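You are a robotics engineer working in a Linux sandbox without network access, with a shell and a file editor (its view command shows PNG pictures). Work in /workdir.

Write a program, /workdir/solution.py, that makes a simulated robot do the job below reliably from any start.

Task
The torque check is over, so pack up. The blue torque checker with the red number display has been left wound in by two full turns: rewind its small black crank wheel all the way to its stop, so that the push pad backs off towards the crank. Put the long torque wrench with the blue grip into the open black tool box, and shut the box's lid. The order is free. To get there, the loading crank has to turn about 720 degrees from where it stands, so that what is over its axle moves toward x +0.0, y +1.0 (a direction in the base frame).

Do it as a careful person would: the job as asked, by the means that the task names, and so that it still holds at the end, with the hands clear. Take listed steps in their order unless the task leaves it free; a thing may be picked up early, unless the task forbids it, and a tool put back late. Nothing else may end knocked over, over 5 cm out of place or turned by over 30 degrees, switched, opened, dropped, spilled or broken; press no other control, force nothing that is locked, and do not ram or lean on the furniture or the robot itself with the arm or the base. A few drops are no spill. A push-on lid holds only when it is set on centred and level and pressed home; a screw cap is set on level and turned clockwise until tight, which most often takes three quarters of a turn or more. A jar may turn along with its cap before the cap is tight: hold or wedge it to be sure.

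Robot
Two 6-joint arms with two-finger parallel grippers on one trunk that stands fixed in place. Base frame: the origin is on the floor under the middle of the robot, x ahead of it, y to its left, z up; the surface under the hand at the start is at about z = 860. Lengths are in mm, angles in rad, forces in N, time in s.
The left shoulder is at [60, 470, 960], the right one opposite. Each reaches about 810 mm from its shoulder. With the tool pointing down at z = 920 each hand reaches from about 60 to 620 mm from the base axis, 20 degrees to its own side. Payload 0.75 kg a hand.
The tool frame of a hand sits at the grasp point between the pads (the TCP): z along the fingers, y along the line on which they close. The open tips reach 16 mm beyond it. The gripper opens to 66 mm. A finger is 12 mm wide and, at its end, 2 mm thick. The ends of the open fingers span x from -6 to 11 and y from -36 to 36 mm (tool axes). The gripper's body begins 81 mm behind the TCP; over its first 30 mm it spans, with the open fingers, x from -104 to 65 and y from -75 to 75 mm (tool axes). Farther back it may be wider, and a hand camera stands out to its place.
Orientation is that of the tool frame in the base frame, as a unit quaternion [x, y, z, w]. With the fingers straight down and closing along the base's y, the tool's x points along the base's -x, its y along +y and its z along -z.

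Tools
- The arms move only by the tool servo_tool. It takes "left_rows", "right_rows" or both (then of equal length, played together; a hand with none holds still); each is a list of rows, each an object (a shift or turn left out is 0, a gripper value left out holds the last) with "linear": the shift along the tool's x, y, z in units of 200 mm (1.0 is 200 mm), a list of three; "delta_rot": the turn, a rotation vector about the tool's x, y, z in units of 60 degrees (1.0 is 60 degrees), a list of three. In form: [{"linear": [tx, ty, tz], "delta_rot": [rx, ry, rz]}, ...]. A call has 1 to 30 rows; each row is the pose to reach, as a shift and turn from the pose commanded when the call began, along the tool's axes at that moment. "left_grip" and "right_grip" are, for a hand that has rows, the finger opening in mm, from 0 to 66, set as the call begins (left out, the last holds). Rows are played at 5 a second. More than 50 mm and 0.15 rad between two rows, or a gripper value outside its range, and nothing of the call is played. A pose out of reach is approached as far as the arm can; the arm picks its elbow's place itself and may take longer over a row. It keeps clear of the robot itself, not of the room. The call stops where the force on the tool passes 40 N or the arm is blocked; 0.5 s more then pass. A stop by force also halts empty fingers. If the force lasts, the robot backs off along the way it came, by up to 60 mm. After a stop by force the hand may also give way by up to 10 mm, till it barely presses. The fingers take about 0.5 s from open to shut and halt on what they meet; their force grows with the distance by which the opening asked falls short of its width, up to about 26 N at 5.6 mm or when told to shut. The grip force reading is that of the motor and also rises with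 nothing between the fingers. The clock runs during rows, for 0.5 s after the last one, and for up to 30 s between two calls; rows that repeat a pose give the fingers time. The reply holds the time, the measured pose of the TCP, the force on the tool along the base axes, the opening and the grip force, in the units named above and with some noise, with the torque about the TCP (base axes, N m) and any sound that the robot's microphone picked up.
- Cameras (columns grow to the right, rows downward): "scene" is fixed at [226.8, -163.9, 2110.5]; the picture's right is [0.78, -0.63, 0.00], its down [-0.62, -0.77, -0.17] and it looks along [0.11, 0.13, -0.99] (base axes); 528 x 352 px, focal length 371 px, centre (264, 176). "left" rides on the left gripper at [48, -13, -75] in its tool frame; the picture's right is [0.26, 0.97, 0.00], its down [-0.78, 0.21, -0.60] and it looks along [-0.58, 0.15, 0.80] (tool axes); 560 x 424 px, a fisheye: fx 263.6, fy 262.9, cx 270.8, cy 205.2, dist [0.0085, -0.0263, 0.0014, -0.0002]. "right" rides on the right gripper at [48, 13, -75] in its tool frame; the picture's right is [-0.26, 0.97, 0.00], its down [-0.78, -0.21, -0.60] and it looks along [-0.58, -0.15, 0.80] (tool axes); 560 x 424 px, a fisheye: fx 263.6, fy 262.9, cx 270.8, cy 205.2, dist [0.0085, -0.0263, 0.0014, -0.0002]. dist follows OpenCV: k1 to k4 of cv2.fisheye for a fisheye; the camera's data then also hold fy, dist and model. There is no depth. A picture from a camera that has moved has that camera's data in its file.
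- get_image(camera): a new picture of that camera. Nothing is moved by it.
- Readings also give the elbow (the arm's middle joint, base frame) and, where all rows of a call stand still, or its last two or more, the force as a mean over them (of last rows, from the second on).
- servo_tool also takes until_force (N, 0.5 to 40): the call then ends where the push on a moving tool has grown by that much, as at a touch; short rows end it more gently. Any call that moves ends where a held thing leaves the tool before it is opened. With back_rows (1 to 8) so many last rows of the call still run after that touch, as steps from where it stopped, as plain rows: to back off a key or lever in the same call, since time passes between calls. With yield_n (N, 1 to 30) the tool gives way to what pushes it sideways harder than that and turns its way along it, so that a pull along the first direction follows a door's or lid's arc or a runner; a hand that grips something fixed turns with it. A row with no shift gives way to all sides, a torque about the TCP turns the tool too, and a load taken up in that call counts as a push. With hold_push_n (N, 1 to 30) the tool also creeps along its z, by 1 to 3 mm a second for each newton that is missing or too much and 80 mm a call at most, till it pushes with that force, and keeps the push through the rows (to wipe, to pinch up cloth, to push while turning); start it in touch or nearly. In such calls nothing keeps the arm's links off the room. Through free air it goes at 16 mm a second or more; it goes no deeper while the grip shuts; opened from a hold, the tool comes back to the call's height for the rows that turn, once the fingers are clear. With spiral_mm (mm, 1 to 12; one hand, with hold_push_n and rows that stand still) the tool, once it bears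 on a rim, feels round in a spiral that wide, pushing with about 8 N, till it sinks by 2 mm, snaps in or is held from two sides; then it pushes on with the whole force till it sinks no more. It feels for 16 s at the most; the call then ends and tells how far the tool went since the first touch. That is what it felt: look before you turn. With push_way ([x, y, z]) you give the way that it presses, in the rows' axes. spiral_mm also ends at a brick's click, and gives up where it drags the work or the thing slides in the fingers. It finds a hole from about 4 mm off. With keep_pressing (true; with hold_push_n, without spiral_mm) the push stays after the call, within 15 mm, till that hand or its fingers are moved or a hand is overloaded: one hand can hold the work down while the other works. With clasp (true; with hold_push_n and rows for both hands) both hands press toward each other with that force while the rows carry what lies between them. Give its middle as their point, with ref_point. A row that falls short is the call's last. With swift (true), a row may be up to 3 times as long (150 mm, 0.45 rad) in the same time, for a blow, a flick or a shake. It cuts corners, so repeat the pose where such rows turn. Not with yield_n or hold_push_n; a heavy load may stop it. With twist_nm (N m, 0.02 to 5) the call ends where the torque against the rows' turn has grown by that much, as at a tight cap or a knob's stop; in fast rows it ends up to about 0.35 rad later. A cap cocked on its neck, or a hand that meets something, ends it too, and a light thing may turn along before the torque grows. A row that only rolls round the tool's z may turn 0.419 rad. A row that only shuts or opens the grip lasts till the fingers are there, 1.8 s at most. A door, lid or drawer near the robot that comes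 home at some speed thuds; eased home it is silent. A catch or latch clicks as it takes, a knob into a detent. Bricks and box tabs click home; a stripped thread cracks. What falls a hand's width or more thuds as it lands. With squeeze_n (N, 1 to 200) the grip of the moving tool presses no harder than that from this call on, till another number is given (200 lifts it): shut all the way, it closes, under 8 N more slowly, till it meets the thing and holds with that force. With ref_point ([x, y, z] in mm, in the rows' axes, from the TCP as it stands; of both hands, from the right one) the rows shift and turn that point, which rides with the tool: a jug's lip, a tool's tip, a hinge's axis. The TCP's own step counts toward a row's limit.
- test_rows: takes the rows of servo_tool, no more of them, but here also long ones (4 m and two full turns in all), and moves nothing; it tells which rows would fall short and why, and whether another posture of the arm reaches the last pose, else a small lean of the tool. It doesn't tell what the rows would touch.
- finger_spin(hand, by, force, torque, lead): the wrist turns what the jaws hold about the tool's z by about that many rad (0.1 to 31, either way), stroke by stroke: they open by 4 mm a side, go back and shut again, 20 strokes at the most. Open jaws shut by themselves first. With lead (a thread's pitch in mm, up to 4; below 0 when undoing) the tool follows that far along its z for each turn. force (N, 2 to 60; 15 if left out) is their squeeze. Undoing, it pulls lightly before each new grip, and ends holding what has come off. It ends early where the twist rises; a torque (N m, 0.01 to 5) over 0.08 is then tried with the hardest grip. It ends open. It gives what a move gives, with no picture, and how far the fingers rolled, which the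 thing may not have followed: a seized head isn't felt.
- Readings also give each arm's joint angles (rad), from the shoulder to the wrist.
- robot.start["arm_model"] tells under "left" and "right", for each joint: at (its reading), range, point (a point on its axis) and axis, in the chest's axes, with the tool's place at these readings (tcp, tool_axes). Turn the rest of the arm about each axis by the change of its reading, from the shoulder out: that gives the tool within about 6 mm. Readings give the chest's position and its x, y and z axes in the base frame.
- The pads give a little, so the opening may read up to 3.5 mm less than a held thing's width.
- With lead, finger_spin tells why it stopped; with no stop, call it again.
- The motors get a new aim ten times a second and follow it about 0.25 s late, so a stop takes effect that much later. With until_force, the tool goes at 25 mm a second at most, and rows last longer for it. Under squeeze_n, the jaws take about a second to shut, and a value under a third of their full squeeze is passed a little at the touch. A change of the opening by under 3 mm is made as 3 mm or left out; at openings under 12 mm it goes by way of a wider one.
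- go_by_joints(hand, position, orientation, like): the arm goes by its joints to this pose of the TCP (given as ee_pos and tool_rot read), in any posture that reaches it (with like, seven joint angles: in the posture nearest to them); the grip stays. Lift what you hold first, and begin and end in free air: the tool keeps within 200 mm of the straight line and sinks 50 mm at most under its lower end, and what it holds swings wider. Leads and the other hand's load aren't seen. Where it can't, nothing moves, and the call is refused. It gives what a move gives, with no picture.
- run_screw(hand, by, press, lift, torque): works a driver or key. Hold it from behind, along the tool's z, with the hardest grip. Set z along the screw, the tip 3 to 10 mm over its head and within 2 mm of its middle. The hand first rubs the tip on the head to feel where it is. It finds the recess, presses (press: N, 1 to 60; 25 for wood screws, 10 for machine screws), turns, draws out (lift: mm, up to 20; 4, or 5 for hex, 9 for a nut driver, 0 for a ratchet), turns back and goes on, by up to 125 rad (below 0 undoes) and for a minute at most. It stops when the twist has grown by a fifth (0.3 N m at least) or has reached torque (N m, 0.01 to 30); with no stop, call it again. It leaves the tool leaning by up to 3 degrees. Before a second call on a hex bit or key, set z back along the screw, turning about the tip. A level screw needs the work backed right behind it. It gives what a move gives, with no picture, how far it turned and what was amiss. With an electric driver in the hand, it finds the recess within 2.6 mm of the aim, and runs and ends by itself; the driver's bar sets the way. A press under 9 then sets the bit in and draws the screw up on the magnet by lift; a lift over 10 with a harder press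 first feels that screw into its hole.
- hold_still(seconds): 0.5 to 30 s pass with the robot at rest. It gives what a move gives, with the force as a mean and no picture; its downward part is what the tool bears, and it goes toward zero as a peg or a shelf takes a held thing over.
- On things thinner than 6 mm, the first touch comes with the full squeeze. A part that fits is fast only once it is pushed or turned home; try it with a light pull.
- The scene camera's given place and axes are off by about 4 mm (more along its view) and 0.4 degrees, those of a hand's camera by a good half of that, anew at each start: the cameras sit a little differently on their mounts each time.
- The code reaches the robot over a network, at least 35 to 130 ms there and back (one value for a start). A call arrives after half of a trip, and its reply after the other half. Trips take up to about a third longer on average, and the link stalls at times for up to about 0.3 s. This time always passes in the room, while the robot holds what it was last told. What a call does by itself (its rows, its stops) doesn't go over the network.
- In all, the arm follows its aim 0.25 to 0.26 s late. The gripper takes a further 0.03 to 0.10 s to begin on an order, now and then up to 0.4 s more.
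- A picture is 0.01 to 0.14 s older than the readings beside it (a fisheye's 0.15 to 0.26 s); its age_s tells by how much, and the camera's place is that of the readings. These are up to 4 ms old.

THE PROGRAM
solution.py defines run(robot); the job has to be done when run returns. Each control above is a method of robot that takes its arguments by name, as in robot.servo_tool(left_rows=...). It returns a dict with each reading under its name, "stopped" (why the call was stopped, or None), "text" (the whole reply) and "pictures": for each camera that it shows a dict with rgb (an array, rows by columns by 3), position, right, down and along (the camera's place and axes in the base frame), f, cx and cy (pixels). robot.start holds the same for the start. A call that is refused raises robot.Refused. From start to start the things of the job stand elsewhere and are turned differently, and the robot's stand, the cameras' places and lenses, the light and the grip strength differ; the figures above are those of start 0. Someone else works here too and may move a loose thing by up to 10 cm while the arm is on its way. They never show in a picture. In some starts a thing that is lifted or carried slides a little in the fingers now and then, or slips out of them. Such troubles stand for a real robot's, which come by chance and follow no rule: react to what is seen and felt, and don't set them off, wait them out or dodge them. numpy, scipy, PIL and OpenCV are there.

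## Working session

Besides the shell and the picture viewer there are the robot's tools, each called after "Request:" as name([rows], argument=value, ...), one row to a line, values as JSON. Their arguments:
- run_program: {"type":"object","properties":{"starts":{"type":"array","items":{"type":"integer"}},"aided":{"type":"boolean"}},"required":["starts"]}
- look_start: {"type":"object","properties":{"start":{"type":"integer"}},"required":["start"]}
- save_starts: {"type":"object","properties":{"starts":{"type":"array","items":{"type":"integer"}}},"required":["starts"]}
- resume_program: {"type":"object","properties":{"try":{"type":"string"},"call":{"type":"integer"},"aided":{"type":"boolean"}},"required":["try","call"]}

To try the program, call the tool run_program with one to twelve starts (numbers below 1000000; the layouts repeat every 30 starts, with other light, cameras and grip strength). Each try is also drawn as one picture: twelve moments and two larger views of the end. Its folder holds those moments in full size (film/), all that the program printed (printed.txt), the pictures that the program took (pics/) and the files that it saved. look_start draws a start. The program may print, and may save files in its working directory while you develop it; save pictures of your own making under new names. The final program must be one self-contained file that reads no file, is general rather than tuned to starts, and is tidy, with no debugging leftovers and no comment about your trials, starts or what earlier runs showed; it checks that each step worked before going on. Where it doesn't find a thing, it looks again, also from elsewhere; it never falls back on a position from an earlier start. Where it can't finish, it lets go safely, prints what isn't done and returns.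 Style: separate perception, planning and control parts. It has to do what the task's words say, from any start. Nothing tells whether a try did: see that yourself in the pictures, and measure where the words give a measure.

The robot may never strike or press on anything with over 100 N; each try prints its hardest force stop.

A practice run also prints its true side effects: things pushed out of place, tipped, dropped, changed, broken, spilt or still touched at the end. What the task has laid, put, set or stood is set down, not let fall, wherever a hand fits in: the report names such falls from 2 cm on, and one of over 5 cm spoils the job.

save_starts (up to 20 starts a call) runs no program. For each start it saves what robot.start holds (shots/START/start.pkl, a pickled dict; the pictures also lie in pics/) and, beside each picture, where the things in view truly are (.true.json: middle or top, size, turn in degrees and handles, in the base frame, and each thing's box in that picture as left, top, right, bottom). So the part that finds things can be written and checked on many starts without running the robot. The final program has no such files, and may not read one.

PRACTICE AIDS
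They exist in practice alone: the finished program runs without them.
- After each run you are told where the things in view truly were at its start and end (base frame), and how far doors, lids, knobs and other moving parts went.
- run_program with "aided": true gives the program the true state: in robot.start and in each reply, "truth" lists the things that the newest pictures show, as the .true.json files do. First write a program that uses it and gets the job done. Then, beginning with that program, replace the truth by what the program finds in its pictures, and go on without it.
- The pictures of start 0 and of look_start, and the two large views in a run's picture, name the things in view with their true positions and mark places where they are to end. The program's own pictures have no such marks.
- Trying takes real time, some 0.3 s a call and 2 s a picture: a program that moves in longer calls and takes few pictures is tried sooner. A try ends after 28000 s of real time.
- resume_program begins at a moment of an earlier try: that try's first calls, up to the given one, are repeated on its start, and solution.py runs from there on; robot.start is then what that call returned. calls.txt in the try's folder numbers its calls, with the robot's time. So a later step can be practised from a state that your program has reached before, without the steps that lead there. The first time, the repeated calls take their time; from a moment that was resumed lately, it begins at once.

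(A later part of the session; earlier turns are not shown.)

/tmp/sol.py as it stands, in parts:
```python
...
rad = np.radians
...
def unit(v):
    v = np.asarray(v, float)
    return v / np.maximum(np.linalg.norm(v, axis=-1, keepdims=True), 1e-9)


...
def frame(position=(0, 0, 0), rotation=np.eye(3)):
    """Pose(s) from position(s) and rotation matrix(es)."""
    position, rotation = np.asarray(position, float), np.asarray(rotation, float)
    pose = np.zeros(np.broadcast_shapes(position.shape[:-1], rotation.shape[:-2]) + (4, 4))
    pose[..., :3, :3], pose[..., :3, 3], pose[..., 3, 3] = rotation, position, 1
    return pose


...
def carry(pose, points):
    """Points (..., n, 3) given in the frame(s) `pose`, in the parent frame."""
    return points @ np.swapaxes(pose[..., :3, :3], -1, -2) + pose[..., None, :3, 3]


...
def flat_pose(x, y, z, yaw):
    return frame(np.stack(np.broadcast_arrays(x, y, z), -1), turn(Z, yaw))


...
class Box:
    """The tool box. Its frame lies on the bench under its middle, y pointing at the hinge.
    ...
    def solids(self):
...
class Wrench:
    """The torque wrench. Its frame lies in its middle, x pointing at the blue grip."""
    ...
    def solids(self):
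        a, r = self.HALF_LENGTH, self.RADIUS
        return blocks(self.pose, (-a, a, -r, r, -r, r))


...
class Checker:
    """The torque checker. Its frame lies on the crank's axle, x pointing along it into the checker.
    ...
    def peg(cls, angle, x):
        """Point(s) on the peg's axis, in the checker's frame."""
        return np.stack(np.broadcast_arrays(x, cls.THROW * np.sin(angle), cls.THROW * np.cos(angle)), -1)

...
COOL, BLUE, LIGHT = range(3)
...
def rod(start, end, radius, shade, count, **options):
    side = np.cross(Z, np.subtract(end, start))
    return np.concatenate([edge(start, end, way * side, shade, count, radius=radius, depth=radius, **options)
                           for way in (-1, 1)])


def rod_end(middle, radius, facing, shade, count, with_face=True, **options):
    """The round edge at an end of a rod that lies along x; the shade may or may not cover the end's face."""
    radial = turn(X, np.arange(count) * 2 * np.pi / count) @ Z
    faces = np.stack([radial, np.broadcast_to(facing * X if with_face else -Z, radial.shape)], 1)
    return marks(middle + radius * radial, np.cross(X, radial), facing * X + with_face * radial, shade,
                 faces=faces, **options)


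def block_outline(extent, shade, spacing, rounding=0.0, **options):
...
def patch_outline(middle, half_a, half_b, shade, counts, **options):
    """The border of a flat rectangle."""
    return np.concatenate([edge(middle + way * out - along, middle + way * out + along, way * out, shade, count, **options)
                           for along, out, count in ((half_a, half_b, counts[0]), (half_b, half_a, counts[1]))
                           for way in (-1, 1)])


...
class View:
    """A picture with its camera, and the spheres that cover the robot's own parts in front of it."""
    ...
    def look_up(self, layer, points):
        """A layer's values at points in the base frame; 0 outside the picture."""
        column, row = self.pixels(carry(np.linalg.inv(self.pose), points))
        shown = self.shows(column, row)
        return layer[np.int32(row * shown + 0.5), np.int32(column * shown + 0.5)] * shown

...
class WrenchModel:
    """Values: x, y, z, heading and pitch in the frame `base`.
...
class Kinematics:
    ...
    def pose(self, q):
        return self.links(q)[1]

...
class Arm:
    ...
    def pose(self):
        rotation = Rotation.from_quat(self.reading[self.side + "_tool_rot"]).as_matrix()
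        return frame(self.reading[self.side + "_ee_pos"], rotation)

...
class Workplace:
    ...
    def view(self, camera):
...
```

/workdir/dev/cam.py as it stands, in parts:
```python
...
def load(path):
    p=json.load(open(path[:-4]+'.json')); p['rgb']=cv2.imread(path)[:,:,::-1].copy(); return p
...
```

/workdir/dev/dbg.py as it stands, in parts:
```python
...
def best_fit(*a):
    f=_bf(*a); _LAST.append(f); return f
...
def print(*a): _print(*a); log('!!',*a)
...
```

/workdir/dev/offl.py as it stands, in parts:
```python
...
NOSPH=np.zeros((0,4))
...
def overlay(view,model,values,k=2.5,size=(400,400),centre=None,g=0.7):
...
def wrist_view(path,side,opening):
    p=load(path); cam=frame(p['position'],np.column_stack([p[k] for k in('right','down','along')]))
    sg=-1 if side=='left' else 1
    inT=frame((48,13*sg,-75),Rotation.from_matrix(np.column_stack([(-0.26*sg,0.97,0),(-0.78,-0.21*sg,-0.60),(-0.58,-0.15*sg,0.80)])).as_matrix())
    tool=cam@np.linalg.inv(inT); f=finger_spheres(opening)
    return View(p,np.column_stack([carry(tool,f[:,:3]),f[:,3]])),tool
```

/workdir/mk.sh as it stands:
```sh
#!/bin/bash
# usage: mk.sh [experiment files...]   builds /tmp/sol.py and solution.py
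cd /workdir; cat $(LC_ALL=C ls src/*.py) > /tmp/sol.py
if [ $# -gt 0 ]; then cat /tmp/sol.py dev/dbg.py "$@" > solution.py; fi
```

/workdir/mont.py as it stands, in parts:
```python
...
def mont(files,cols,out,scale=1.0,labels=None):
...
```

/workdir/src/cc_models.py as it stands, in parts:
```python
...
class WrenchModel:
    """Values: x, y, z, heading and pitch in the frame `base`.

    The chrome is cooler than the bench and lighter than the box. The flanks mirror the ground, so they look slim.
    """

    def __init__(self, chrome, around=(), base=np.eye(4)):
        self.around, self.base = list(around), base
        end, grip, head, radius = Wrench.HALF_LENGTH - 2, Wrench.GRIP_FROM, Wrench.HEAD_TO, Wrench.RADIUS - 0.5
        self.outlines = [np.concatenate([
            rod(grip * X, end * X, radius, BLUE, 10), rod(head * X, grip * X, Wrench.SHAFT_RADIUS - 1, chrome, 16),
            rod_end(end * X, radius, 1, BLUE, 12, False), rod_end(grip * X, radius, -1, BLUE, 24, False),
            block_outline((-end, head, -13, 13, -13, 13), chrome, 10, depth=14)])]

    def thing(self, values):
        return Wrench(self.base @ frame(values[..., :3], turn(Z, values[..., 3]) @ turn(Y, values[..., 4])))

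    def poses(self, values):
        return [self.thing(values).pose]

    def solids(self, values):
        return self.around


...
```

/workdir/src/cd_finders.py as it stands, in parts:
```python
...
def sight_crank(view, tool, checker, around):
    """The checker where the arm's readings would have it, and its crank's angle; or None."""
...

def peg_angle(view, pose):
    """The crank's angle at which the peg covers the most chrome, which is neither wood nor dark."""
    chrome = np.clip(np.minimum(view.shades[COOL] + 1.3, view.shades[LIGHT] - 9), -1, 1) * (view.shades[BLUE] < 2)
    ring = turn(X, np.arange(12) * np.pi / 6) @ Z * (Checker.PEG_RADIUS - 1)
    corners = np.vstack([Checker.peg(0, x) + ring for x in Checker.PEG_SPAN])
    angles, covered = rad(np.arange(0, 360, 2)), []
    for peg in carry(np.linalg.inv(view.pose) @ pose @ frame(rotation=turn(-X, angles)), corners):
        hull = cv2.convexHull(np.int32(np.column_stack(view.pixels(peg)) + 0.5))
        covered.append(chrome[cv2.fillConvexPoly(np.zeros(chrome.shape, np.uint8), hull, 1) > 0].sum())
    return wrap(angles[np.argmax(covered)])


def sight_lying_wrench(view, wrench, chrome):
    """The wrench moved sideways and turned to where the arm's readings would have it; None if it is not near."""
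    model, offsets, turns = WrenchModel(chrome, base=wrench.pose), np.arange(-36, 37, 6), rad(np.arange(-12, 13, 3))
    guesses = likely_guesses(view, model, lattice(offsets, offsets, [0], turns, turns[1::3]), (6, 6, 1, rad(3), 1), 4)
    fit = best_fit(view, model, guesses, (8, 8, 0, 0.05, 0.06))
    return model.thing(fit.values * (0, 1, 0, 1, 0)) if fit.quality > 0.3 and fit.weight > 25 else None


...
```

```bash
cd /workdir; cat $(ls -d runs/* | tail -1)/log.txt | cut -c1-230
```

```text
  # find_box [ 454.1 -213.3  860. ] -18.1 lid 105 w140 q0.71 
  # find_checker [480.1 375.7 915. ] -0.3  w225 q0.62 
  # find_box [ 454.  -213.3  860. ] -18.1 lid 105 w140 q0.71 
  # find_wrench [ 419.9 -417.4  873. ] -1.0  w88 q0.61  w86 q0.19 
  # plan_pick 23 right z[ 0.    0.12 -0.99] x[-1.  0.  0.]
11 r _run_module_as_main>approach>grip 4 [ 300.5 -469.8 1158. ] o50.0 F [0 2 1] e1.39  W[414, -419, 873] 0/0 B[447, -216] -18 L105.0
13 r approach>travel>travel 9 [ 430.4 -417.4  985.5] o50.0 F [ 3 -1  7] e1.54  W[414, -419, 873] 0/0 B[447, -216] -18 L105.0
14 r travel>settle>move 1 [ 430.5 -417.2  983.4] o50.0 F [7 1 1] e1.55  W[414, -419, 873] 0/0 B[447, -216] -18 L105.0
15 r travel>settle>move 1 [ 429.6 -419.1  985.8] o50.0 F [ 0  0 -9] e1.55  W[414, -419, 873] 0/0 B[447, -216] -18 L105.0
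16 r travel>settle>move 1 [ 432.1 -416.7  989.1] o50.0 F [-2  0 -8] e1.54  W[414, -419, 873] 0/0 B[447, -216] -18 L105.0
  # find_box [ 454.  -213.3  860. ] -18.2 lid 105 w140 q0.71 
  # find_wrench [ 420.9 -417.7  873. ] -1.1  w64 q0.59  w72 q0.23 
18 r pick>settle>move 4 [ 431.5 -417.8  933.3] o50.0 F [3 1 6] e1.66  W[414, -419, 873] 0/0 B[447, -216] -18 L105.0
  # sight_lying_wrench [ 419.9 -416.4  873. ] 1.6  w54 q0.37 [-11.44   1.05   0.     0.05   0.01]
20 r pick>settle>move 1 [ 427.6 -417.2  930.2] o50.0 F [-14  -1  -2] e1.66  W[414, -419, 873] 0/0 B[447, -216] -18 L105.0
21 r pick>settle>move 1 [ 433.7 -416.4  933.6] o50.0 F [-15  -2  -1] e1.65  W[414, -419, 873] 0/0 B[447, -216] -18 L105.0
21 r pick>settle>move 1 [ 432.3 -416.4  932. ] o50.0 F [6 0 4] e1.65  W[414, -419, 873] 0/0 B[447, -216] -18 L105.0
22 r pick>settle>move 3 [ 430.2 -416.8  895.2] o50.0 F [3 0 6] e1.72  W[414, -419, 873] 0/0 B[447, -216] -18 L105.0
24 r _run_module_as_main>pick>grip 4 [ 429.5 -416.   894.1] o34.0 F [3 0 6] e1.72  W[414, -419, 873] 0/0 B[447, -216] -18 L105.0
25 r _run_module_as_main>pick>touch_down 1 [ 431.  -416.3  890.3] o34.0 F [0 1 5] e1.72  W[414, -419, 873] 0/0 B[447, -216] -18 L105.0
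26 r _run_module_as_main>pick>touch_down 1 [ 430.2 -417.   887. ] o34.0 F [4 0 7] e1.73  W[414, -419, 873] 0/0 B[447, -216] -18 L105.0
26 r _run_module_as_main>pick>touch_down 1 [ 431.1 -417.1  883.4] o34.0 F [2 1 6] e1.73  W[414, -419, 873] 0/0 B[447, -216] -18 L105.0
27 r _run_module_as_main>pick>touch_down 1 [ 430.2 -416.9  879.4] o34.0 F [3 1 7] e1.74  W[414, -419, 873] 0/0 B[447, -216] -18 L105.0
28 r _run_module_as_main>pick>touch_down 1 [ 430.3 -416.9  878.2] o34.1 F [ 0 -1 14] e1.75  W[414, -419, 873] 0/0 B[447, -216] -18 L105.0
29 r _run_module_as_main>pick>relax 1 [ 430.3 -417.2  878.4] o33.8 F [6 0 1] e1.75  W[414, -419, 873] 0/0 B[447, -216] -18 L105.0
30 r _run_module_as_main>pick>grip 4 [ 430.1 -418.2  878.3] o15.0 F [ 7  1 -1] e1.75  W[414, -418, 873] 1/1 B[447, -216] -18 L105.0
33 r _run_module_as_main>pick>move 10 [ 429.1 -418.1  981.4] o15.0 F [  0  -1 -14] e1.54  W[412, -419, 976] 1/1 B[447, -216] -18 L105.0
37 r carry_over_box>travel>travel 17 [ 478.  -223.  1067.3] o14.9 F [-19 -13 -14] e0.87  W[465, -221, 1058] -19/17 B[447, -216] -18 L105.0
38 r travel>settle>move 1 [ 479.6 -222.4 1070. ] o14.9 F [-4 -3 -8] e0.86  W[467, -221, 1060] -19/17 B[447, -216] -18 L105.0
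38 r travel>settle>move 1 [ 480.3 -220.6 1070.1] o14.9 F [ -1  -2 -10] e0.86  W[468, -219, 1061] -19/17 B[447, -216] -18 L105.0
39 r travel>settle>move 1 [ 478.8 -219.3 1070.2] o14.9 F [  0   0 -12] e0.85  W[466, -218, 1061] -19/17 B[447, -216] -18 L105.0
  # find_box [ 454.  -213.3  860. ] -18.1 lid 105 w127 q0.69 
  # held_wrench_slide 0.0 w44 q0.26 [-0.72 -1.29  0.   -0.    0.  ]
43 r _run_module_as_main>lay_in_box 16 [ 466.5 -219.5  909.4] o14.9 F [-18 -10  -7] e1.20  W[452, -217, 904] -19/8 B[447, -216] -18 L105.0
44 r lay_in_box>settle>move 1 [ 467.3 -218.9  906.9] o14.9 F [6 4 2] e1.20  W[453, -216, 901] -19/7 B[447, -216] -18 L105.0
45 r lay_in_box>settle>move 1 [ 463.1 -217.5  903.6] o14.9 F [8 4 1] e1.21  W[448, -215, 898] -19/7 B[447, -216] -18 L105.0
46 r lay_in_box>settle>move 1 [ 464.9 -217.   908.8] o14.9 F [-16 -12  -7] e1.20  W[450, -215, 903] -19/8 B[447, -216] -18 L105.0
47 r _run_module_as_main>lay_in_box>move 3 [ 464.5 -215.7  896.8] o14.9 F [3 2 3] e1.22  W[450, -213, 891] -19/8 B[447, -216] -18 L105.0
48 r _run_module_as_main>lay_in_box>touch_down 1 [ 464.4 -215.8  892.6] o14.9 F [3 2 2] e1.23  W[450, -213, 887] -19/8 B[447, -216] -18 L105.0
48 r _run_module_as_main>lay_in_box>touch_down 1 [ 465.4 -216.7  888.9] o14.9 F [2 2 3] e1.23  W[451, -214, 883] -19/7 B[447, -216] -18 L105.0
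49 r _run_module_as_main>lay_in_box>touch_down 1 [ 465.5 -217.   885.6] o14.9 F [3 3 3] e1.24  W[451, -215, 880] -19/7 B[447, -216] -18 L105.0
50 r _run_module_as_main>lay_in_box>touch_down 1 [ 466.2 -217.   882.5] o14.6 F [3 3 6] e1.24  W[452, -214, 878] -19/5 B[447, -216] -18 L105.0
51 r _run_module_as_main>lay_in_box>touch_down 1 [ 466.7 -217.2  880.6] o14.3 F [ 4  2 10] e1.25  W[452, -215, 877] -19/0 B[447, -216] -18 L105.0
51 r _run_module_as_main>lay_in_box>touch_down 1 [ 466.9 -217.2  880.1] o14.0 F [ 9  4 16] e1.25  W[452, -215, 877] -19/0 B[447, -216] -18 L105.0
52 r _run_module_as_main>lay_in_box>relax 1 [ 466.8 -217.2  880.4] o14.0 F [ 2  3 -3] e1.25  W[452, -215, 877] -19/0 B[447, -216] -18 L105.0
54 r _run_module_as_main>lay_in_box>grip 4 [ 467.1 -217.9  881. ] o30.0 F [ 5  3 -1] e1.25  W[452, -214, 877] -19/0 B[447, -216] -18 L105.0
56 r _run_module_as_main>lay_in_box 9 [ 478.5 -221.7 1081.7] o30.0 F [-19 -12 -12] e0.85  W[452, -214, 877] -19/0 B[447, -216] -18 L105.0
60 r go_home>travel>travel 14 [ 296.1 -468.  1164.4] o30.0 F [11  1  9] e1.39  W[452, -214, 877] -19/0 B[447, -216] -18 L105.0
60 r travel>settle>move 1 [ 296.4 -469.1 1162. ] o30.0 F [-1  0  3] e1.39  W[452, -214, 877] -19/0 B[447, -216] -18 L105.0
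61 r travel>settle>move 1 [ 298.5 -470.  1158.4] o30.0 F [ -9   0 -10] e1.39  W[452, -214, 877] -19/0 B[447, -216] -18 L105.0
62 r travel>settle>move 1 [ 301.1 -470.5 1159.7] o30.0 F [-10   0 -12] e1.38  W[452, -214, 877] -19/0 B[447, -216] -18 L105.0
  # find_box [ 454.2 -213.2  860. ] -18.1 lid 105 w140 q0.70 
  # find_wrench [ 666.8 -289.   873. ] 157.2  w82 q0.40  w88 q0.35 
  # plan_pick (-inf, None, None)
!! Trouble: no hand has the room and reach to move the wrench
  # find_box [ 454.2 -213.2  860. ] -18.1 lid 105 w140 q0.70 
  # find_wrench [ 666.9 -289.1  873. ] 157.1  w82 q0.40  w88 q0.35 
  # plan_pick (-inf, None, None)
!! Trouble: no hand has the room and reach to move the wrench
  # find_box [ 454.1 -213.2  860. ] -18.1 lid 105 w140 q0.70 
  # find_wrench [ 666.7 -289.   873. ] 157.2  w82 q0.40  w88 q0.35 
  # plan_pick (-inf, None, None)
!! Trouble: no hand has the room and reach to move the wrench
  # find_box [ 454.2 -213.3  860. ] -18.1 lid 105 w140 q0.70 
  # find_wrench [ 666.7 -288.9  873. ] 157.1  w82 q0.40  w88 q0.35 
  # plan_pick (-inf, None, None)
!! Trouble: no hand has the room and reach to move the wrench
  # find_box [ 454.2 -213.2  860. ] -18.1 lid 105 w140 q0.70 
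  # find_wrench [ 666.7 -288.9  873. ] 157.2  w82 q0.40  w88 q0.35 
  # find_box [ 454.2 -213.2  860. ] -18.1 lid 105 w140 q0.70 
  # find_checker [480.1 375.7 915. ] -0.3  w225 q0.61 
  # plan_cranking 26 left z[ 0.17 -0.49 -0.85] x[-1.  -0.1 -0.2]
76 l _run_module_as_main>grip 4 [ 299.6  470.1 1157.6] o66.0 F [1 0 0] e1.39  W[452, -214, 877] -19/0 B[447, -216] -18 L105.0
79 l _run_module_as_main>travel>travel 7 [ 436.3  422.3 1027.6] o66.0 F [2 0 7] e1.61  C0.0 peg[25.2 -6.9 90.3]
80 l travel>settle>move 1 [ 436.9  422.2 1027.6] o66.0 F [-15  -3  -6] e1.61  C0.0 peg[25.7 -6.  90.3]
  # sight_crank [470.6 369.  915.5] a-120 true [470.0, 370.0, 915.0] w186 q0.53 [470.62 368.97 915.47  -0.01   0.02   0.02   0.01]
84 l _run_module_as_main>grip 4 [ 437.7  422.2 1028.6] o34.0 F [-12  -2  -5] e1.60  C0.0 peg[26.6 -5.6 91. ]
85 l _run_module_as_main>settle>move 6 [427.3 358.6 933.8] o34.0 F [2 1 7] e1.85  C0.0 peg[ -3.    1.9 -19.5]
88 l wind>settle>move 7 [428.5 332.4 895.6] o34.0 F [-2  3 19] e1.90  C-5.7 peg[-10.    2.5 -63.7]
88 l wind>settle>move 1 [429.1 331.7 896.1] o34.0 F [-5  2 25] e1.91  C-6.4 peg[ -9.8   2.  -63.1]
89 l wind>settle>move 1 [429.2 332.3 895.5] o34.0 F [-9  1 27] e1.91  C-6.4 peg[ -9.7   1.4 -63.4]
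92 l _run_module_as_main>wind>grip 4 [429.1 332.7 894.6] o0.7 F [-6  1 28] e1.91  C-8.2 peg[ -9.7  -0.  -63.4]
94 l _run_module_as_main>wind 4 [425.3 334.7 895. ] o0.8 F [ -2  -4 -20] e1.89  C-7.1 peg[-11.    1.  -62.3]
94 l _run_module_as_main>relax 1 [425.8 335.1 894.3] o0.8 F [-4 -2 10] e1.89  C-7.1 peg[-10.5   0.7 -62.8]
96 l _run_module_as_main>grip 4 [425.8 335.  894.3] o39.8 F [2 1 1] e1.89  C-7.0 peg[-10.6   0.8 -62.9]
98 l _run_module_as_main>move 5 [417.5 360.7 919.5] o39.8 F [  0  -1 -11] e1.87  C-7.0 peg[-12.9  -9.4 -28.2]
!! Trouble: the peg slipped out of the fingers
100 l go_home>travel>travel 10 [ 304.1  474.  1150.4] o39.8 F [ 1  0 -9] e1.40  W[452, -214, 877] -19/0 B[447, -216] -18 L105.0
101 l travel>settle>move 1 [ 304.1  473.2 1151.3] o39.8 F [ 3  1 -7] e1.40  W[452, -214, 877] -19/0 B[447, -216] -18 L105.0
102 l travel>settle>move 1 [ 301.5  470.  1155.6] o39.8 F [ 2  2 -8] e1.39  W[452, -214, 877] -19/0 B[447, -216] -18 L105.0
103 l travel>settle>move 1 [ 300.6  470.3 1158.3] o39.8 F [6 1 0] e1.39  W[452, -214, 877] -19/0 B[447, -216] -18 L105.0
  # find_box [ 454.2 -213.2  860. ] -18.1 lid 105 w140 q0.70 
  # find_checker [480.  375.3 915. ] -0.3  w225 q0.63 
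  # plan_cranking 26 left z[ 0.17 -0.49 -0.85] x[-1.  -0.1 -0.2]
107 l _run_module_as_main>grip 4 [ 300.4  470.1 1158.8] o65.8 F [-2  0  0] e1.39  W[452, -214, 877] -19/0 B[447, -216] -18 L105.0
109 l _run_module_as_main>travel>travel 7 [ 436.5  423.1 1024.2] o65.8 F [2 0 8] e1.61  C-7.0 peg[ 24.5 -13.3  89.9]
110 l travel>settle>move 1 [ 437.5  423.4 1024.3] o65.8 F [ 1 -1 -3] e1.61  C-7.0 peg[ 26.2 -12.9  89.9]
111 l travel>settle>move 1 [ 436.4  421.3 1026.7] o65.8 F [  1   0 -10] e1.60  C-7.0 peg[24.5 -9.6 91.3]
112 l travel>settle>move 1 [ 438.5  421.2 1029. ] o65.8 F [ 4  3 -5] e1.60  C-7.0 peg[27.6 -8.6 92.6]
  # sight_crank [472. 369. 915.] a-114 true [470.0, 370.0, 915.0] w187 q0.53 [471.99 368.98 914.97  -0.01   0.02   0.02   0.01]
116 l _run_module_as_main>grip 4 [ 439.1  420.5 1031.1] o33.8 F [ 6  1 -4] e1.59  C-7.0 peg[29.  -6.8 93.9]
118 l _run_module_as_main>settle>move 6 [427.8 358.  937.3] o33.8 F [2 1 7] e1.85  C-7.0 peg[ -1.8   0.6 -14.9]
120 l wind>settle>move 7 [429.1 332.6 894.3] o33.8 F [ 0  3 13] e1.90  C-8.7 peg[ -9.2   0.2 -63.8]
123 l _run_module_as_main>wind>grip 4 [428.9 330.9 894.3] o0.7 F [-7  2  9] e1.90  C-10.7 peg[ -9.4   1.2 -63.3]
124 l _run_module_as_main>wind 4 [425.5 333.4 895.5] o1.0 F [  7  -2 -31] e1.88  C-8.9 peg[-10.5   1.5 -62.1]
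125 l _run_module_as_main>relax 1 [425.8 333.9 895.3] o1.0 F [ 6 -1 -2] e1.88  C-8.8 peg[-10.2   1.  -62.1]
128 l _run_module_as_main>grip 4 [426.  333.9 895.3] o39.8 F [0 0 0] e1.88  C-8.8 peg[-10.1   1.  -62.1]
129 l _run_module_as_main>move 5 [419.3 355.7 931.8] o39.8 F [  0  -1 -11] e1.85  C-8.8 peg[-10.4  -0.6 -19.2]
!! Trouble: the peg slipped out of the fingers
132 l go_home>travel>travel 10 [ 300.6  470.3 1156.9] o39.8 F [ 2 -1 -9] e1.39  W[452, -214, 877] -19/0 B[447, -216] -18 L105.0
133 l travel>settle>move 1 [ 299.8  471.1 1157.8] o39.8 F [ 3  1 -8] e1.39  W[452, -214, 877] -19/0 B[447, -216] -18 L105.0
  # find_box [ 454.1 -213.2  860. ] -18.1 lid 105 w140 q0.70 
  # find_checker [480.1 375.2 915. ] -0.2  w225 q0.62 
  # plan_cranking 26 left z[ 0.17 -0.49 -0.85] x[-1.  -0.1 -0.2]
137 l _run_module_as_main>grip 4 [ 299.7  471.2 1158.8] o65.9 F [-2  0 -2] e1.39  W[452, -214, 877] -19/0 B[447, -216] -18 L105.0
139 l _run_module_as_main>travel>travel 7 [ 437.   419.9 1026.3] o65.9 F [ 2 -1  6] e1.61  C-8.8 peg[25.1 -9.5 90.6]
140 l travel>settle>move 1 [ 438.4  419.6 1025.8] o65.9 F [ 6 -1  0] e1.61  C-8.8 peg[27.  -8.8 89.7]
141 l travel>settle>move 1 [ 436.6  421.7 1026.3] o65.9 F [ 6  1 -7] e1.60  C-8.8 peg[ 24.9 -11.3  91.6]
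142 l travel>settle>move 1 [ 436.7  420.5 1028.8] o65.9 F [ 2  0 -8] e1.60  C-8.8 peg[25.3 -8.5 93.1]
  # sight_crank [470.9 368.8 915.7] a-110 true [470.0, 370.0, 915.0] w187 q0.54 [470.87 368.82 915.65  -0.     0.01   0.02   0.01]
146 l _run_module_as_main>grip 4 [ 437.5  420.3 1031.3] o33.8 F [ 5  0 -4] e1.60  C-8.8 peg[27.4 -6.9 94.8]
148 l _run_module_as_main>settle>move 6 [428.5 356.8 942. ] o33.8 F [2 1 8] e1.84  C-8.8 peg[ -0.5   3.1 -11.1]
148 l _run_module_as_main>settle>move 1 [428.1 355.7 939.4] o33.8 F [2 2 8] e1.85  C-8.8 peg[ -1.3   2.7 -13.8]
150 l wind>settle>move 7 [427.6 331.2 895.2] o33.8 F [4 0 8] e1.90  C-8.8 peg[-10.4   2.  -63.5]
153 l _run_module_as_main>wind>grip 4 [427.5 330.8 894.4] o0.7 F [3 0 6] e1.90  C-11.1 peg[-10.4   0.8 -62.5]
155 l _run_module_as_main>wind 4 [422.1 335.1 897.9] o1.4 F [  9  -4 -36] e1.87  C-8.8 peg[-11.9   1.1 -59.1]
156 l _run_module_as_main>relax 1 [422.  335.5 898. ] o1.4 F [ 2 -1 -7] e1.87  C-8.7 peg[-12.    0.9 -58.8]
158 l _run_module_as_main>grip 4 [422.2 335.6 897.8] o40.4 F [ 4  0 -1] e1.87  C-8.7 peg[-11.9   0.8 -58.9]
159 l _run_module_as_main>move 5 [416.3 357.9 936.7] o40.4 F [  0  -1 -10] e1.84  C-8.7 peg[-12.4  -0.3 -13.7]
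!! Trouble: the peg slipped out of the fingers
162 l go_home>travel>travel 10 [ 299.8  470.7 1158.7] o40.4 F [ 0 -1 -9] e1.39  W[452, -214, 877] -19/0 B[447, -216] -18 L105.0
163 l travel>settle>move 1 [ 298.5  470.9 1160.8] o40.4 F [ 4  2 -2] e1.38  W[452, -214, 877] -19/0 B[447, -216] -18 L105.0
163 l travel>settle>move 1 [ 299.   470.3 1158.1] o40.4 F [1 1 7] e1.39  W[452, -214, 877] -19/0 B[447, -216] -18 L105.0
  # find_box [ 454.1 -213.2  860. ] -18.1 lid 105 w140 q0.70 
  # find_checker [480.  375.2 915. ] -0.3  w225 q0.62 
  # plan_cranking 26 left z[ 0.17 -0.49 -0.85] x[-1.  -0.1 -0.2]
168 l _run_module_as_main>grip 4 [ 298.9  469.8 1157.4] o66.0 F [-1  0 -1] e1.40  W[452, -214, 877] -19/0 B[447, -216] -18 L105.0
170 l _run_module_as_main>travel>travel 7 [ 437.4  421.2 1025.8] o66.0 F [2 0 7] e1.60  C-8.7 peg[ 25.4 -10.8  90.8]
171 l travel>settle>move 1 [ 438.1  421.  1025. ] o66.0 F [10  0 -1] e1.61  C-8.7 peg[ 26.3 -10.6  89.9]
172 l travel>settle>move 1 [ 436.9  421.9 1026.3] o66.0 F [10  2 -2] e1.61  C-8.7 peg[ 25.6 -11.1  91.5]
172 l travel>settle>move 1 [ 437.2  420.9 1027.7] o66.0 F [  0   0 -10] e1.60  C-8.7 peg[25.9 -9.8 92.2]
  # sight_crank [470.9 368.6 915.3] a-110 true [470.0, 370.0, 915.0] w190 q0.53 [470.94 368.64 915.27  -0.01   0.02   0.02   0.01]
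176 l _run_module_as_main>grip 4 [ 437.5  420.3 1029.9] o34.0 F [ 5  1 -6] e1.60  C-8.7 peg[26.6 -8.1 93.7]
178 l _run_module_as_main>settle>move 6 [428.1 354.9 940.7] o34.0 F [2 1 8] e1.84  C-8.7 peg[ -1.1   4.1 -13.1]
179 l _run_module_as_main>settle>move 1 [428.2 356.1 939.3] o34.0 F [ 2 -2  5] e1.84  C-8.7 peg[ -1.2   2.4 -13.7]
181 l wind>settle>move 7 [427.8 332.  896.3] o34.0 F [3 2 6] e1.90  C-8.7 peg[-10.1   1.6 -62.2]
184 l _run_module_as_main>wind>grip 4 [427.1 330.9 894.6] o0.6 F [1 1 8] e1.90  C-10.5 peg[-10.6   1.2 -62.8]
186 l _run_module_as_main>wind 4 [421.5 335.7 900.6] o2.0 F [  3   0 -30] e1.87  C-10.2 peg[-12.    1.3 -55. ]
187 l _run_module_as_main>relax 1 [421.9 336.  901.9] o2.2 F [-3  0 -4] e1.87  C-11.2 peg[-11.5   0.8 -53.3]
189 l _run_module_as_main>grip 4 [421.9 336.  901.9] o40.2 F [-1  1  0] e1.87  C-11.2 peg[-11.6   0.8 -53.3]
190 l _run_module_as_main>move 5 [416.2 358.  939.8] o40.2 F [  0  -2 -10] e1.84  C-11.2 peg[-11.9  -0.3  -9.2]
!! Trouble: the peg slipped out of the fingers
193 l go_home>travel>travel 9 [ 298.1  470.  1158.6] o40.2 F [  1  -1 -10] e1.39  W[452, -214, 877] -19/0 B[447, -216] -18 L105.0
194 l travel>settle>move 1 [ 299.1  471.5 1159.2] o40.2 F [-8  1 -9] e1.39  W[452, -214, 877] -19/0 B[447, -216] -18 L105.0
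194 l travel>settle>move 1 [ 300.9  470.3 1158.9] o40.2 F [-1  2  4] e1.38  W[452, -214, 877] -19/0 B[447, -216] -18 L105.0
  # find_box [ 454.2 -213.2  860. ] -18.1 lid 105 w140 q0.70 
  # find_checker [479.9 375.  915. ] -0.3  w225 q0.62 
  # plan_cranking 26 left z[ 0.17 -0.49 -0.85] x[-1.  -0.1 -0.2]
199 l _run_module_as_main>grip 4 [ 301.1  470.  1158.4] o66.0 F [-2  0  0] e1.39  W[452, -214, 877] -19/0 B[447, -216] -18 L105.0
201 l _run_module_as_main>travel>travel 7 [ 434.9  420.2 1026.3] o66.0 F [2 0 7] e1.62  C-11.2 peg[ 23.6 -10.7  92.9]
202 l travel>settle>move 1 [ 436.8  420.7 1025.8] o66.0 F [-15  -4  -5] e1.61  C-11.2 peg[ 26.  -11.   92.4]
203 l travel>settle>move 1 [ 436.   421.7 1027.4] o66.0 F [-9  0 -7] e1.61  C-11.2 peg[ 24.9 -11.7  94.4]
204 l travel>settle>move 1 [ 437.1  419.8 1029.2] o66.0 F [-8  0 -7] e1.60  C-11.2 peg[26.1 -9.4 94.8]
  # sight_crank [471.2 368.5 915.5] a-108 true [470.0, 370.0, 915.0] w188 q0.53 [471.23 368.52 915.51  -0.     0.01   0.02   0.01]
208 l _run_module_as_main>grip 4 [ 437.8  419.4 1030.4] o34.0 F [-2  0 -2] e1.60  C-11.2 peg[27.2 -8.3 95.5]
209 l _run_module_as_main>settle>move 6 [427.5 354.4 941.7] o34.0 F [2 1 7] e1.84  C-11.2 peg[ -1.3   3.8 -10.5]
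210 l _run_module_as_main>settle>move 1 [428.3 355.  939.9] o34.0 F [-3 -1  4] e1.84  C-11.2 peg[ -0.8   2.3 -11.9]
212 l wind>settle>move 7 [428.2 331.5 897.4] o34.0 F [2 0 7] e1.90  C-11.2 peg[ -9.4   1.3 -59.7]
215 l _run_module_as_main>wind>grip 4 [427.6 331.2 894.4] o0.7 F [-3  1  4] e1.90  C-10.5 peg[-10.1   1.4 -62.9]
217 l _run_module_as_main>wind 4 [422.4 336.4 902.6] o2.4 F [  0  -1 -27] e1.87  C-11.4 peg[-11.    1.  -52.5]
218 l _run_module_as_main>relax 1 [422.5 336.9 902.5] o2.4 F [ 1  0 -1] e1.87  C-11.4 peg[-10.9   0.7 -52.4]
220 l _run_module_as_main>grip 4 [422.5 336.8 902.7] o40.4 F [-4  0 -2] e1.87  C-11.4 peg[-10.8   0.9 -52.3]
221 l _run_module_as_main>move 5 [417.6 359.6 940.7] o40.4 F [ -1  -1 -11] e1.82  C-11.4 peg[-10.3  -1.1  -7.8]
!! Trouble: the peg slipped out of the fingers
224 l go_home>travel>travel 9 [ 298.   472.2 1160.9] o40.4 F [  2  -1 -10] e1.38  W[452, -214, 877] -19/0 B[447, -216] -18 L105.0
224 l travel>settle>move 1 [ 299.   471.5 1160.3] o40.4 F [-5  2 -3] e1.38  W[452, -214, 877] -19/0 B[447, -216] -18 L105.0
225 l travel>settle>move 1 [ 300.7  469.5 1157.3] o40.4 F [0 1 7] e1.39  W[452, -214, 877] -19/0 B[447, -216] -18 L105.0
!! Not done: the wrench is not in the box; the lid of the box is not shut and latched; the crank is not wound back to its stop
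```

```bash
cd /workdir; ls runs/010_start0/pics | grep png | tr '\n' ' '; head -c 600 runs/010_start0/calls.txt
```

```text
000_left.png 000_right.png 000_scene.png 001_scene.png 002_scene.png 003_scene.png 004_scene.png 005_scene.png 012_scene.png 014_right.png 036_scene.png 059_scene.png 060_scene.png 061_scene.png 062_scene.png 063_scene.png 064_scene.png 065_scene.png 066_scene.png 067_scene.png 068_scene.png 069_scene.png 070_scene.png 071_scene.png 072_scene.png 073_scene.png 074_scene.png 075_scene.png 080_left.png 099_scene.png 100_scene.png 107_left.png 121_scene.png 122_scene.png 129_left.png 144_scene.png 145_scene.png 151_left.png 166_scene.png 167_scene.png 173_left.png 1 0.1 s get_image
2 4.3 s get_image
3 6.5 s get_image
4 7.1 s get_image
5 8.2 s get_image
6 11.1 s servo_tool
7 13.4 s servo_tool
8 14.2 s servo_tool
9 15.1 s servo_tool
10 15.9 s servo_tool
11 15.9 s get_image
12 18.4 s servo_tool
13 18.5 s get_image
14 19.8 s servo_tool
15 20.6 s servo_tool
16 21.3 s servo_tool
17 22.5 s servo_tool
18 24.1 s servo_tool
19 24.8 s servo_tool
20 25.6 s servo_tool
21 26.4 s servo_tool
22 27.1 s servo_tool
23 27.9 s servo_tool
24 28.7 s servo_tool
25 30.2 s servo_tool
26 32.8 s servo_tool
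27 36.9 s servo_tool
28 37.7 s servo_tool
29 38.5 s servo_tool
30 39.2 s se
```

View /workdir/runs/010_start0/film.png

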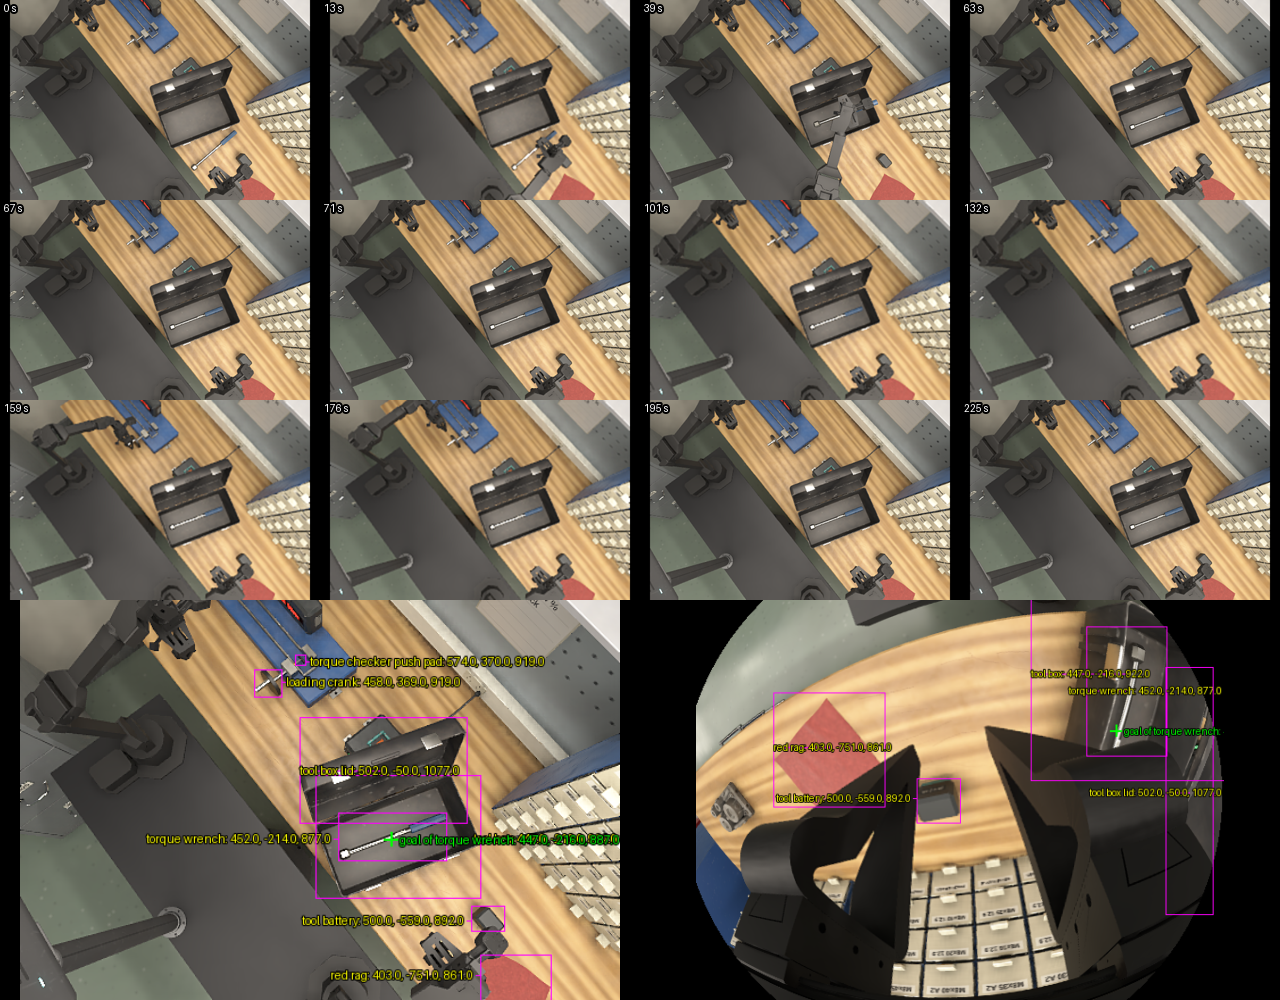

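```bash
cd /workdir; cat dev/cam.py | head -40; cat > dev/t_a.py <<'E'
from offl import *
R='/workdir/runs/010_start0/pics/'
v=View(load(R+'060_scene.png'),NOSPH)
box=Box(flat_pose(454.2,-213.2,860,rad(-18.1)),rad(105))
m=WrenchModel(LIGHT,box.solids())
f=best_fit(v,m,[(459,-211,877,rad(-19),0)],(8,8,0,0.08,0)); print(f)
a=overlay(v,m,f.values,k=4,size=(640,400))
v2=View(load(R+'036_scene.png'),NOSPH)
f2=best_fit(v2,m,[(466,-218,1061,rad(-19),rad(-17))],(8,8,0,0.08,0)); print(f2)
b=overlay(v2,m,f2.values,k=4,size=(640,400))
c=cv2.imread(R+'080_left.png'); d=cv2.imread(R+'014_right.png')
mont([a,b,c,d],2,'/workdir/v/a.png')
E
cd dev; python t_a.py
```

```text
import numpy as np, cv2, json
def load(path):
    p=json.load(open(path[:-4]+'.json')); p['rgb']=cv2.imread(path)[:,:,::-1].copy(); return p
def proj(p,X):
    X=np.asarray(X,float)-np.asarray(p['position']); c=np.stack([X@np.asarray(p[k]) for k in('right','down','along')],-1)
    if p.get('model')=='fisheye':
        r=np.hypot(c[...,0],c[...,1])+1e-9; t=np.arctan2(r,c[...,2]); k=p['dist']; td=t*(1+k[0]*t**2+k[1]*t**4+k[2]*t**6+k[3]*t**8)
        return np.stack([p['cx']+p['f']*td*c[...,0]/r,p['cy']+p['fy']*td*c[...,1]/r],-1)
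    return np.stack([p['cx']+p['f']*c[...,0]/c[...,2],p['cy']+p['f']*c[...,1]/c[...,2]],-1)
def warp(p,origin,u,v,ur,vr,res):
    a=np.arange(ur[0],ur[1],res); b=np.arange(vr[0],vr[1],res)
    X=np.asarray(origin,float)+a[None,:,None]*np.asarray(u,float)+b[:,None,None]*np.asarray(v,float)
    m=proj(p,X).astype(np.float32)
    return cv2.remap(np.ascontiguousarray(p['rgb'][:,:,::-1]),m[...,0],m[...,1],cv2.INTER_CUBIC)
def grid(im,ur,vr,res,step,col=(0,255,255)):
    ov=im.copy()
    for a in np.arange(np.ceil(ur[0]/step)*step,ur[1],step):
        x=int(round((a-ur[0])/res)); cv2.line(ov,(x,0),(x,im.shape[0]),col,1)
    for b in np.arange(np.ceil(vr[0]/step)*step,vr[1],step):
        y=int(round((b-vr[0])/res)); cv2.line(ov,(0,y),(im.shape[1],y),col,1)
    im=cv2.addWeighted(ov,0.25,im,0.75,0)
    for a in np.arange(np.ceil(ur[0]/step)*step,ur[1],step):
        cv2.putText(im,str(int(a)),(int((a-ur[0])/res)-8,10),0,0.33,(0,0,255),1)
    for b in np.arange(np.ceil(vr[0]/step)*step,vr[1],step):
        cv2.putText(im,str(int(b)),(0,int((b-vr[0])/res)+4),0,0.33,(0,0,255),1)
    return im
def gamma(im,g): return (255*(im/255.)**g).astype(np.uint8)
def truth_of(s):
    th={}
    for c in ['scene','left','right']:
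        for t in json.load(open(f'/workdir/shots/{s}/pics/000_{c}.true.json'))['things']: th[t['name']]=t
    return th
Fit(values=array([ 458.27, -208.82,  877.  ,   -0.34,    0.  ]), weight=np.float64(88.0), quality=np.float64(0.3460262688723477))
Fit(values=array([ 469.88, -217.2 , 1061.  ,   -0.32,   -0.3 ]), weight=np.float64(88.0), quality=np.float64(0.17731890895149924))
```

View /workdir/v/a.png

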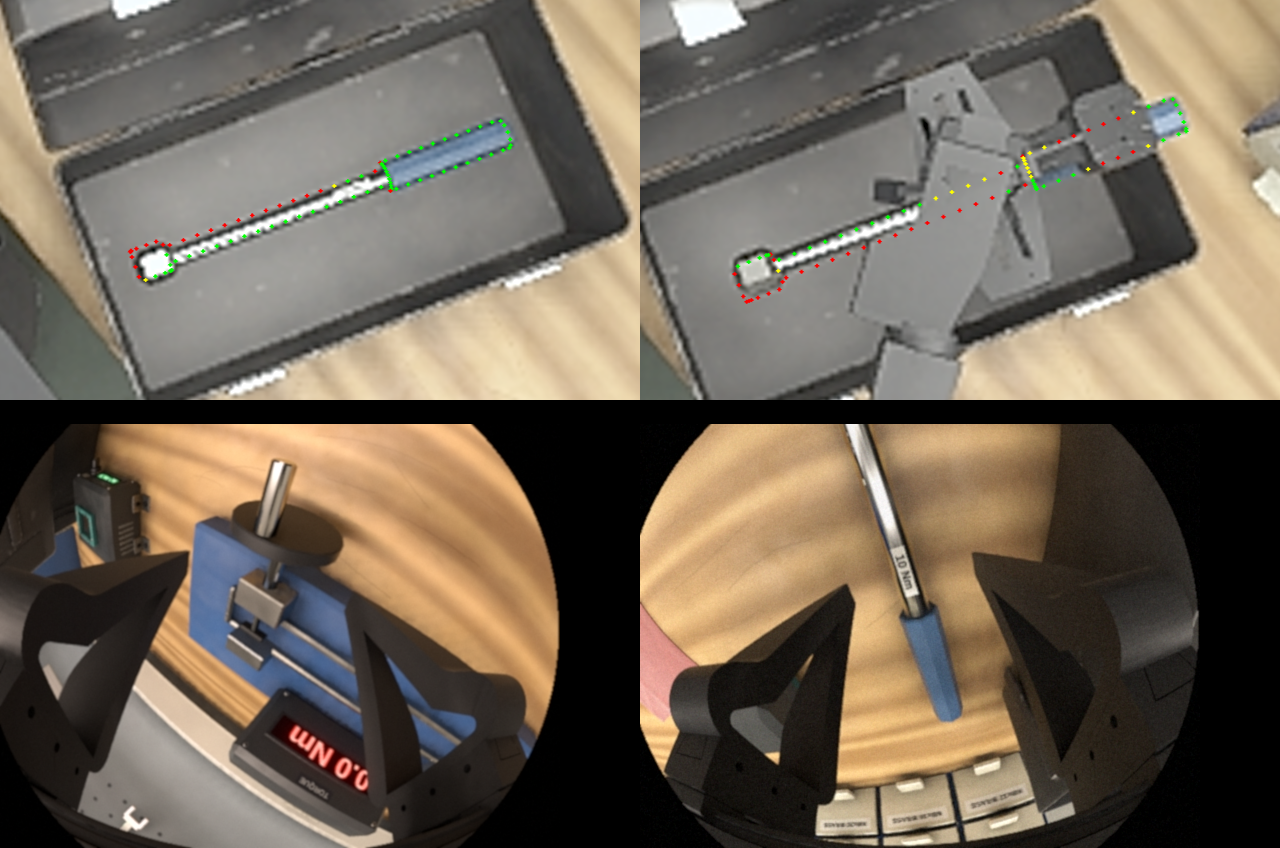

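```bash
cd /workdir; python - <<'E'
import re
p='src/cc_models.py'; s=open(p).read()
s=s.replace('''    The chrome is cooler than the bench and lighter than the box. The flanks mirror the ground, so they look slim.
''','''    Chrome is cooler than the bench and lighter than the box. Its flanks mirror the ground, so it looks slim.
''')
s=s.replace('''        self.outlines = [np.concatenate([
            rod(grip * X, end * X, radius, BLUE, 10), rod(head * X, grip * X, Wrench.SHAFT_RADIUS - 1, chrome, 16),
            rod_end(end * X, radius, 1, BLUE, 12, False), rod_end(grip * X, radius, -1, BLUE, 24, False),
            block_outline((-end, head, -13, 13, -13, 13), chrome, 10, depth=14)])]''','''        shaft, side = (Wrench.SHAFT_RADIUS - 1, 13) if chrome == COOL else (3.5, 9)
        self.outlines = [np.concatenate([
            rod(grip * X, end * X, radius, BLUE, 10), rod(head * X, grip * X, shaft, chrome, 16),
            rod_end(end * X, radius, 1, BLUE, 12, False), rod_end(grip * X, radius, -1, BLUE, 24, False),
            patch_outline((head - 13, 0, side), side * X, side * Y, chrome, (3, 3), depth=side)])]''')
open(p,'w').write(s)
p='src/cd_finders.py'; s=open(p).read()
a=s.index('def peg_angle'); b=s.index('def sight_lying_wrench')
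s=s[:a]+'''def peg_angle(view, pose):
    """The crank's angle at which the picture shows the strongest streaks along the chrome peg."""
    angles = rad(np.arange(-180, 180, 2))
    axes = carry(pose, Checker.peg(angles[:, None], np.linspace(*Checker.PEG_SPAN, 16)[1:-1]))
    across = unit(np.cross(axes - view.pose[:3, 3], pose[:3, 0]))
    offsets = np.linspace(-1.25, 1.25, 21) * Checker.PEG_RADIUS
    profiles = view.look_up(view.shades[LIGHT], axes + np.multiply.outer(offsets, across)).mean(-1)
    streaks = np.abs(np.diff(profiles, axis=0)).sum(0)
    return angles[np.argmax(sum(np.roll(streaks, k) for k in range(-2, 3)))]


'''+s[b:]
open(p,'w').write(s)
E
./mk.sh; cd dev; python t_a.py; cat > t_b.py <<'E'
from offl import *
import glob
R='/workdir/runs/010_start0/pics/'
for n in ('080','107','173'):
    v,tool=wrist_view(R+n+'_left.png','left',66)
    r=sight_crank(v,tool,Checker(frame((480,375,915))),[]); print(r[0].pose[:3,3],np.degrees(r[1]))
E
python t_b.py; python t_find.py 0 1 2 3 4 5 6 7 2>&1 | cut -c1-200; cat t_find.py; ls ../runs/*/pics | grep -c left.png
```

```text
Fit(values=array([ 457.68, -211.23,  877.  ,   -0.32,    0.  ]), weight=np.float64(82.0), quality=np.float64(0.7713093176120664))
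Fit(values=array([ 470.88, -215.73, 1061.  ,   -0.34,   -0.3 ]), weight=np.float64(82.0), quality=np.float64(0.4627880468601134))
[470.97 369.17 915.1 ] 0.0
[472.25 369.25 914.96] -6.000000000000001
[471.45 368.77 915.48] -10.0
0 box [ 7.1  2.7 -0.1] 105 q0.71 chk [10.1  5.7 -0.3] w225 q0.62 wr [ 5.1  2.  -1.4] t 0.8 1.8 0.8 [([252.0, 57.0], [48.0, 12.0]), ([252.0, -54.0], [54.0, 12.0]), ([249.0, 156.0], [90.0, 18.0]), ([129
1 box [4.8 0.8 0.3] 105 q0.68 chk [ 7.8  5.5 -0.1] w222 q0.59 wr [ 0.7 -1.3  0.3] t 0.9 1.5 0.8 [([7.0, -3.0], [66.0, 42.0])]
2 box [-1.5  0.9  0.1] 105 q0.61 chk [ 2.5  0.5 -0.3] w240 q0.64 wr [-2.9 -0.1 -0.6] t 0.9 1.7 0.8 [([82.0, 397.0], [192.0, 156.0]), ([-2.0, 7.0], [48.0, 48.0])]
3 box [ 3.   6.7 -0.4] 105 q0.52 chk [ 8.4  5.1 -0.6] w223 q0.62 wr [ 0.8  6.9 -1.4] t 0.8 1.5 0.8 [([3.0, 4.0], [60.0, 42.0])]
4 box [-3.  -0.4 -0.4] 105 q0.58 chk [-0.4 -3.5 -0.4] w250 q0.63 wr [-6.6  0.9  0.7] t 1.1 1.7 0.8 [([80.0, 376.0], [192.0, 156.0]), ([-7.0, 1.0], [66.0, 42.0]), ([-289.0, -206.0], [36.0, 42.0])]
5 box [ 2.9  5.8 -0.9] 106 q0.58 chk [ 8.6  6.9 -1.2] w183 q0.54 wr [-0.7  2.2  1.6] t 1.1 1.1 0.7 [([5.0, -2.0], [66.0, 42.0])]
6 box [-2.7 -0.8  0.7] 105 q0.53 chk [-2.2 -3.4  0.1] w207 q0.55 wr [-3.9  0.9  1.2] t 0.9 1.2 0.7 [([1.0, 1.0], [60.0, 54.0])]
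7 box [-13.6   6.1   0.2] 106 q0.64 chk [-11.    3.7  -0.2] w232 q0.61 wr [-14.9   7.4   1. ] t 0.9 1.7 0.8 [([199.0, 159.0], [30.0, 18.0]), ([199.0, 57.0], [30.0, 18.0]), ([196.0, -45.0], [30.0, 24.0
from offl import *
ims=[]
for s in map(int,sys.argv[1:]):
    st=start(s); th=truth_of(s); box,wr,ch=things(th); v=View(st['pictures']['scene'],robot_spheres(st)); t=time.time()
    b=find_box(v,[Box.WIDE_OPEN]); t1=time.time(); c=find_checker(v,b.solids()); t2=time.time(); w=find_wrench(v,b,c.solids() if c else []); t3=time.time()
    E=lambda a,b: None if a is None else np.r_[a.pose[:2,3]-b.pose[:2,3],np.degrees(wrap(heading(a.pose)-heading(b.pose)))].round(1)
    qb=rated(v,BoxModel(),np.r_[b.pose[:2,3],heading(b.pose),b.lid]); qc=rated(v,CheckerModel(b.solids()),np.r_[c.pose[:3,3],heading(c.pose)]) if c else Fit(0,0,0)
    cl=find_clutter(v,b.solids()+(c.solids() if c else [])+blocks(w.pose,(-166,166,-13,13,-13,13)))
    bat=np.array(th['tool battery']['centre']) if 'tool battery' in th else np.zeros(3)
    print(s,'box',E(b,box),'%.0f q%.2f'%(np.degrees(b.lid),qb.quality),'chk',E(c,ch),'w%.0f q%.2f'%(qc.weight,qc.quality),'wr',E(w,wr),'t %.1f %.1f %.1f'%(t1-t,t2-t1,t3-t2),[((p[:2,3]-bat[:2]).round().tolist(),(2*h[:2]).round().tolist()) for p,h in cl])
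67
```

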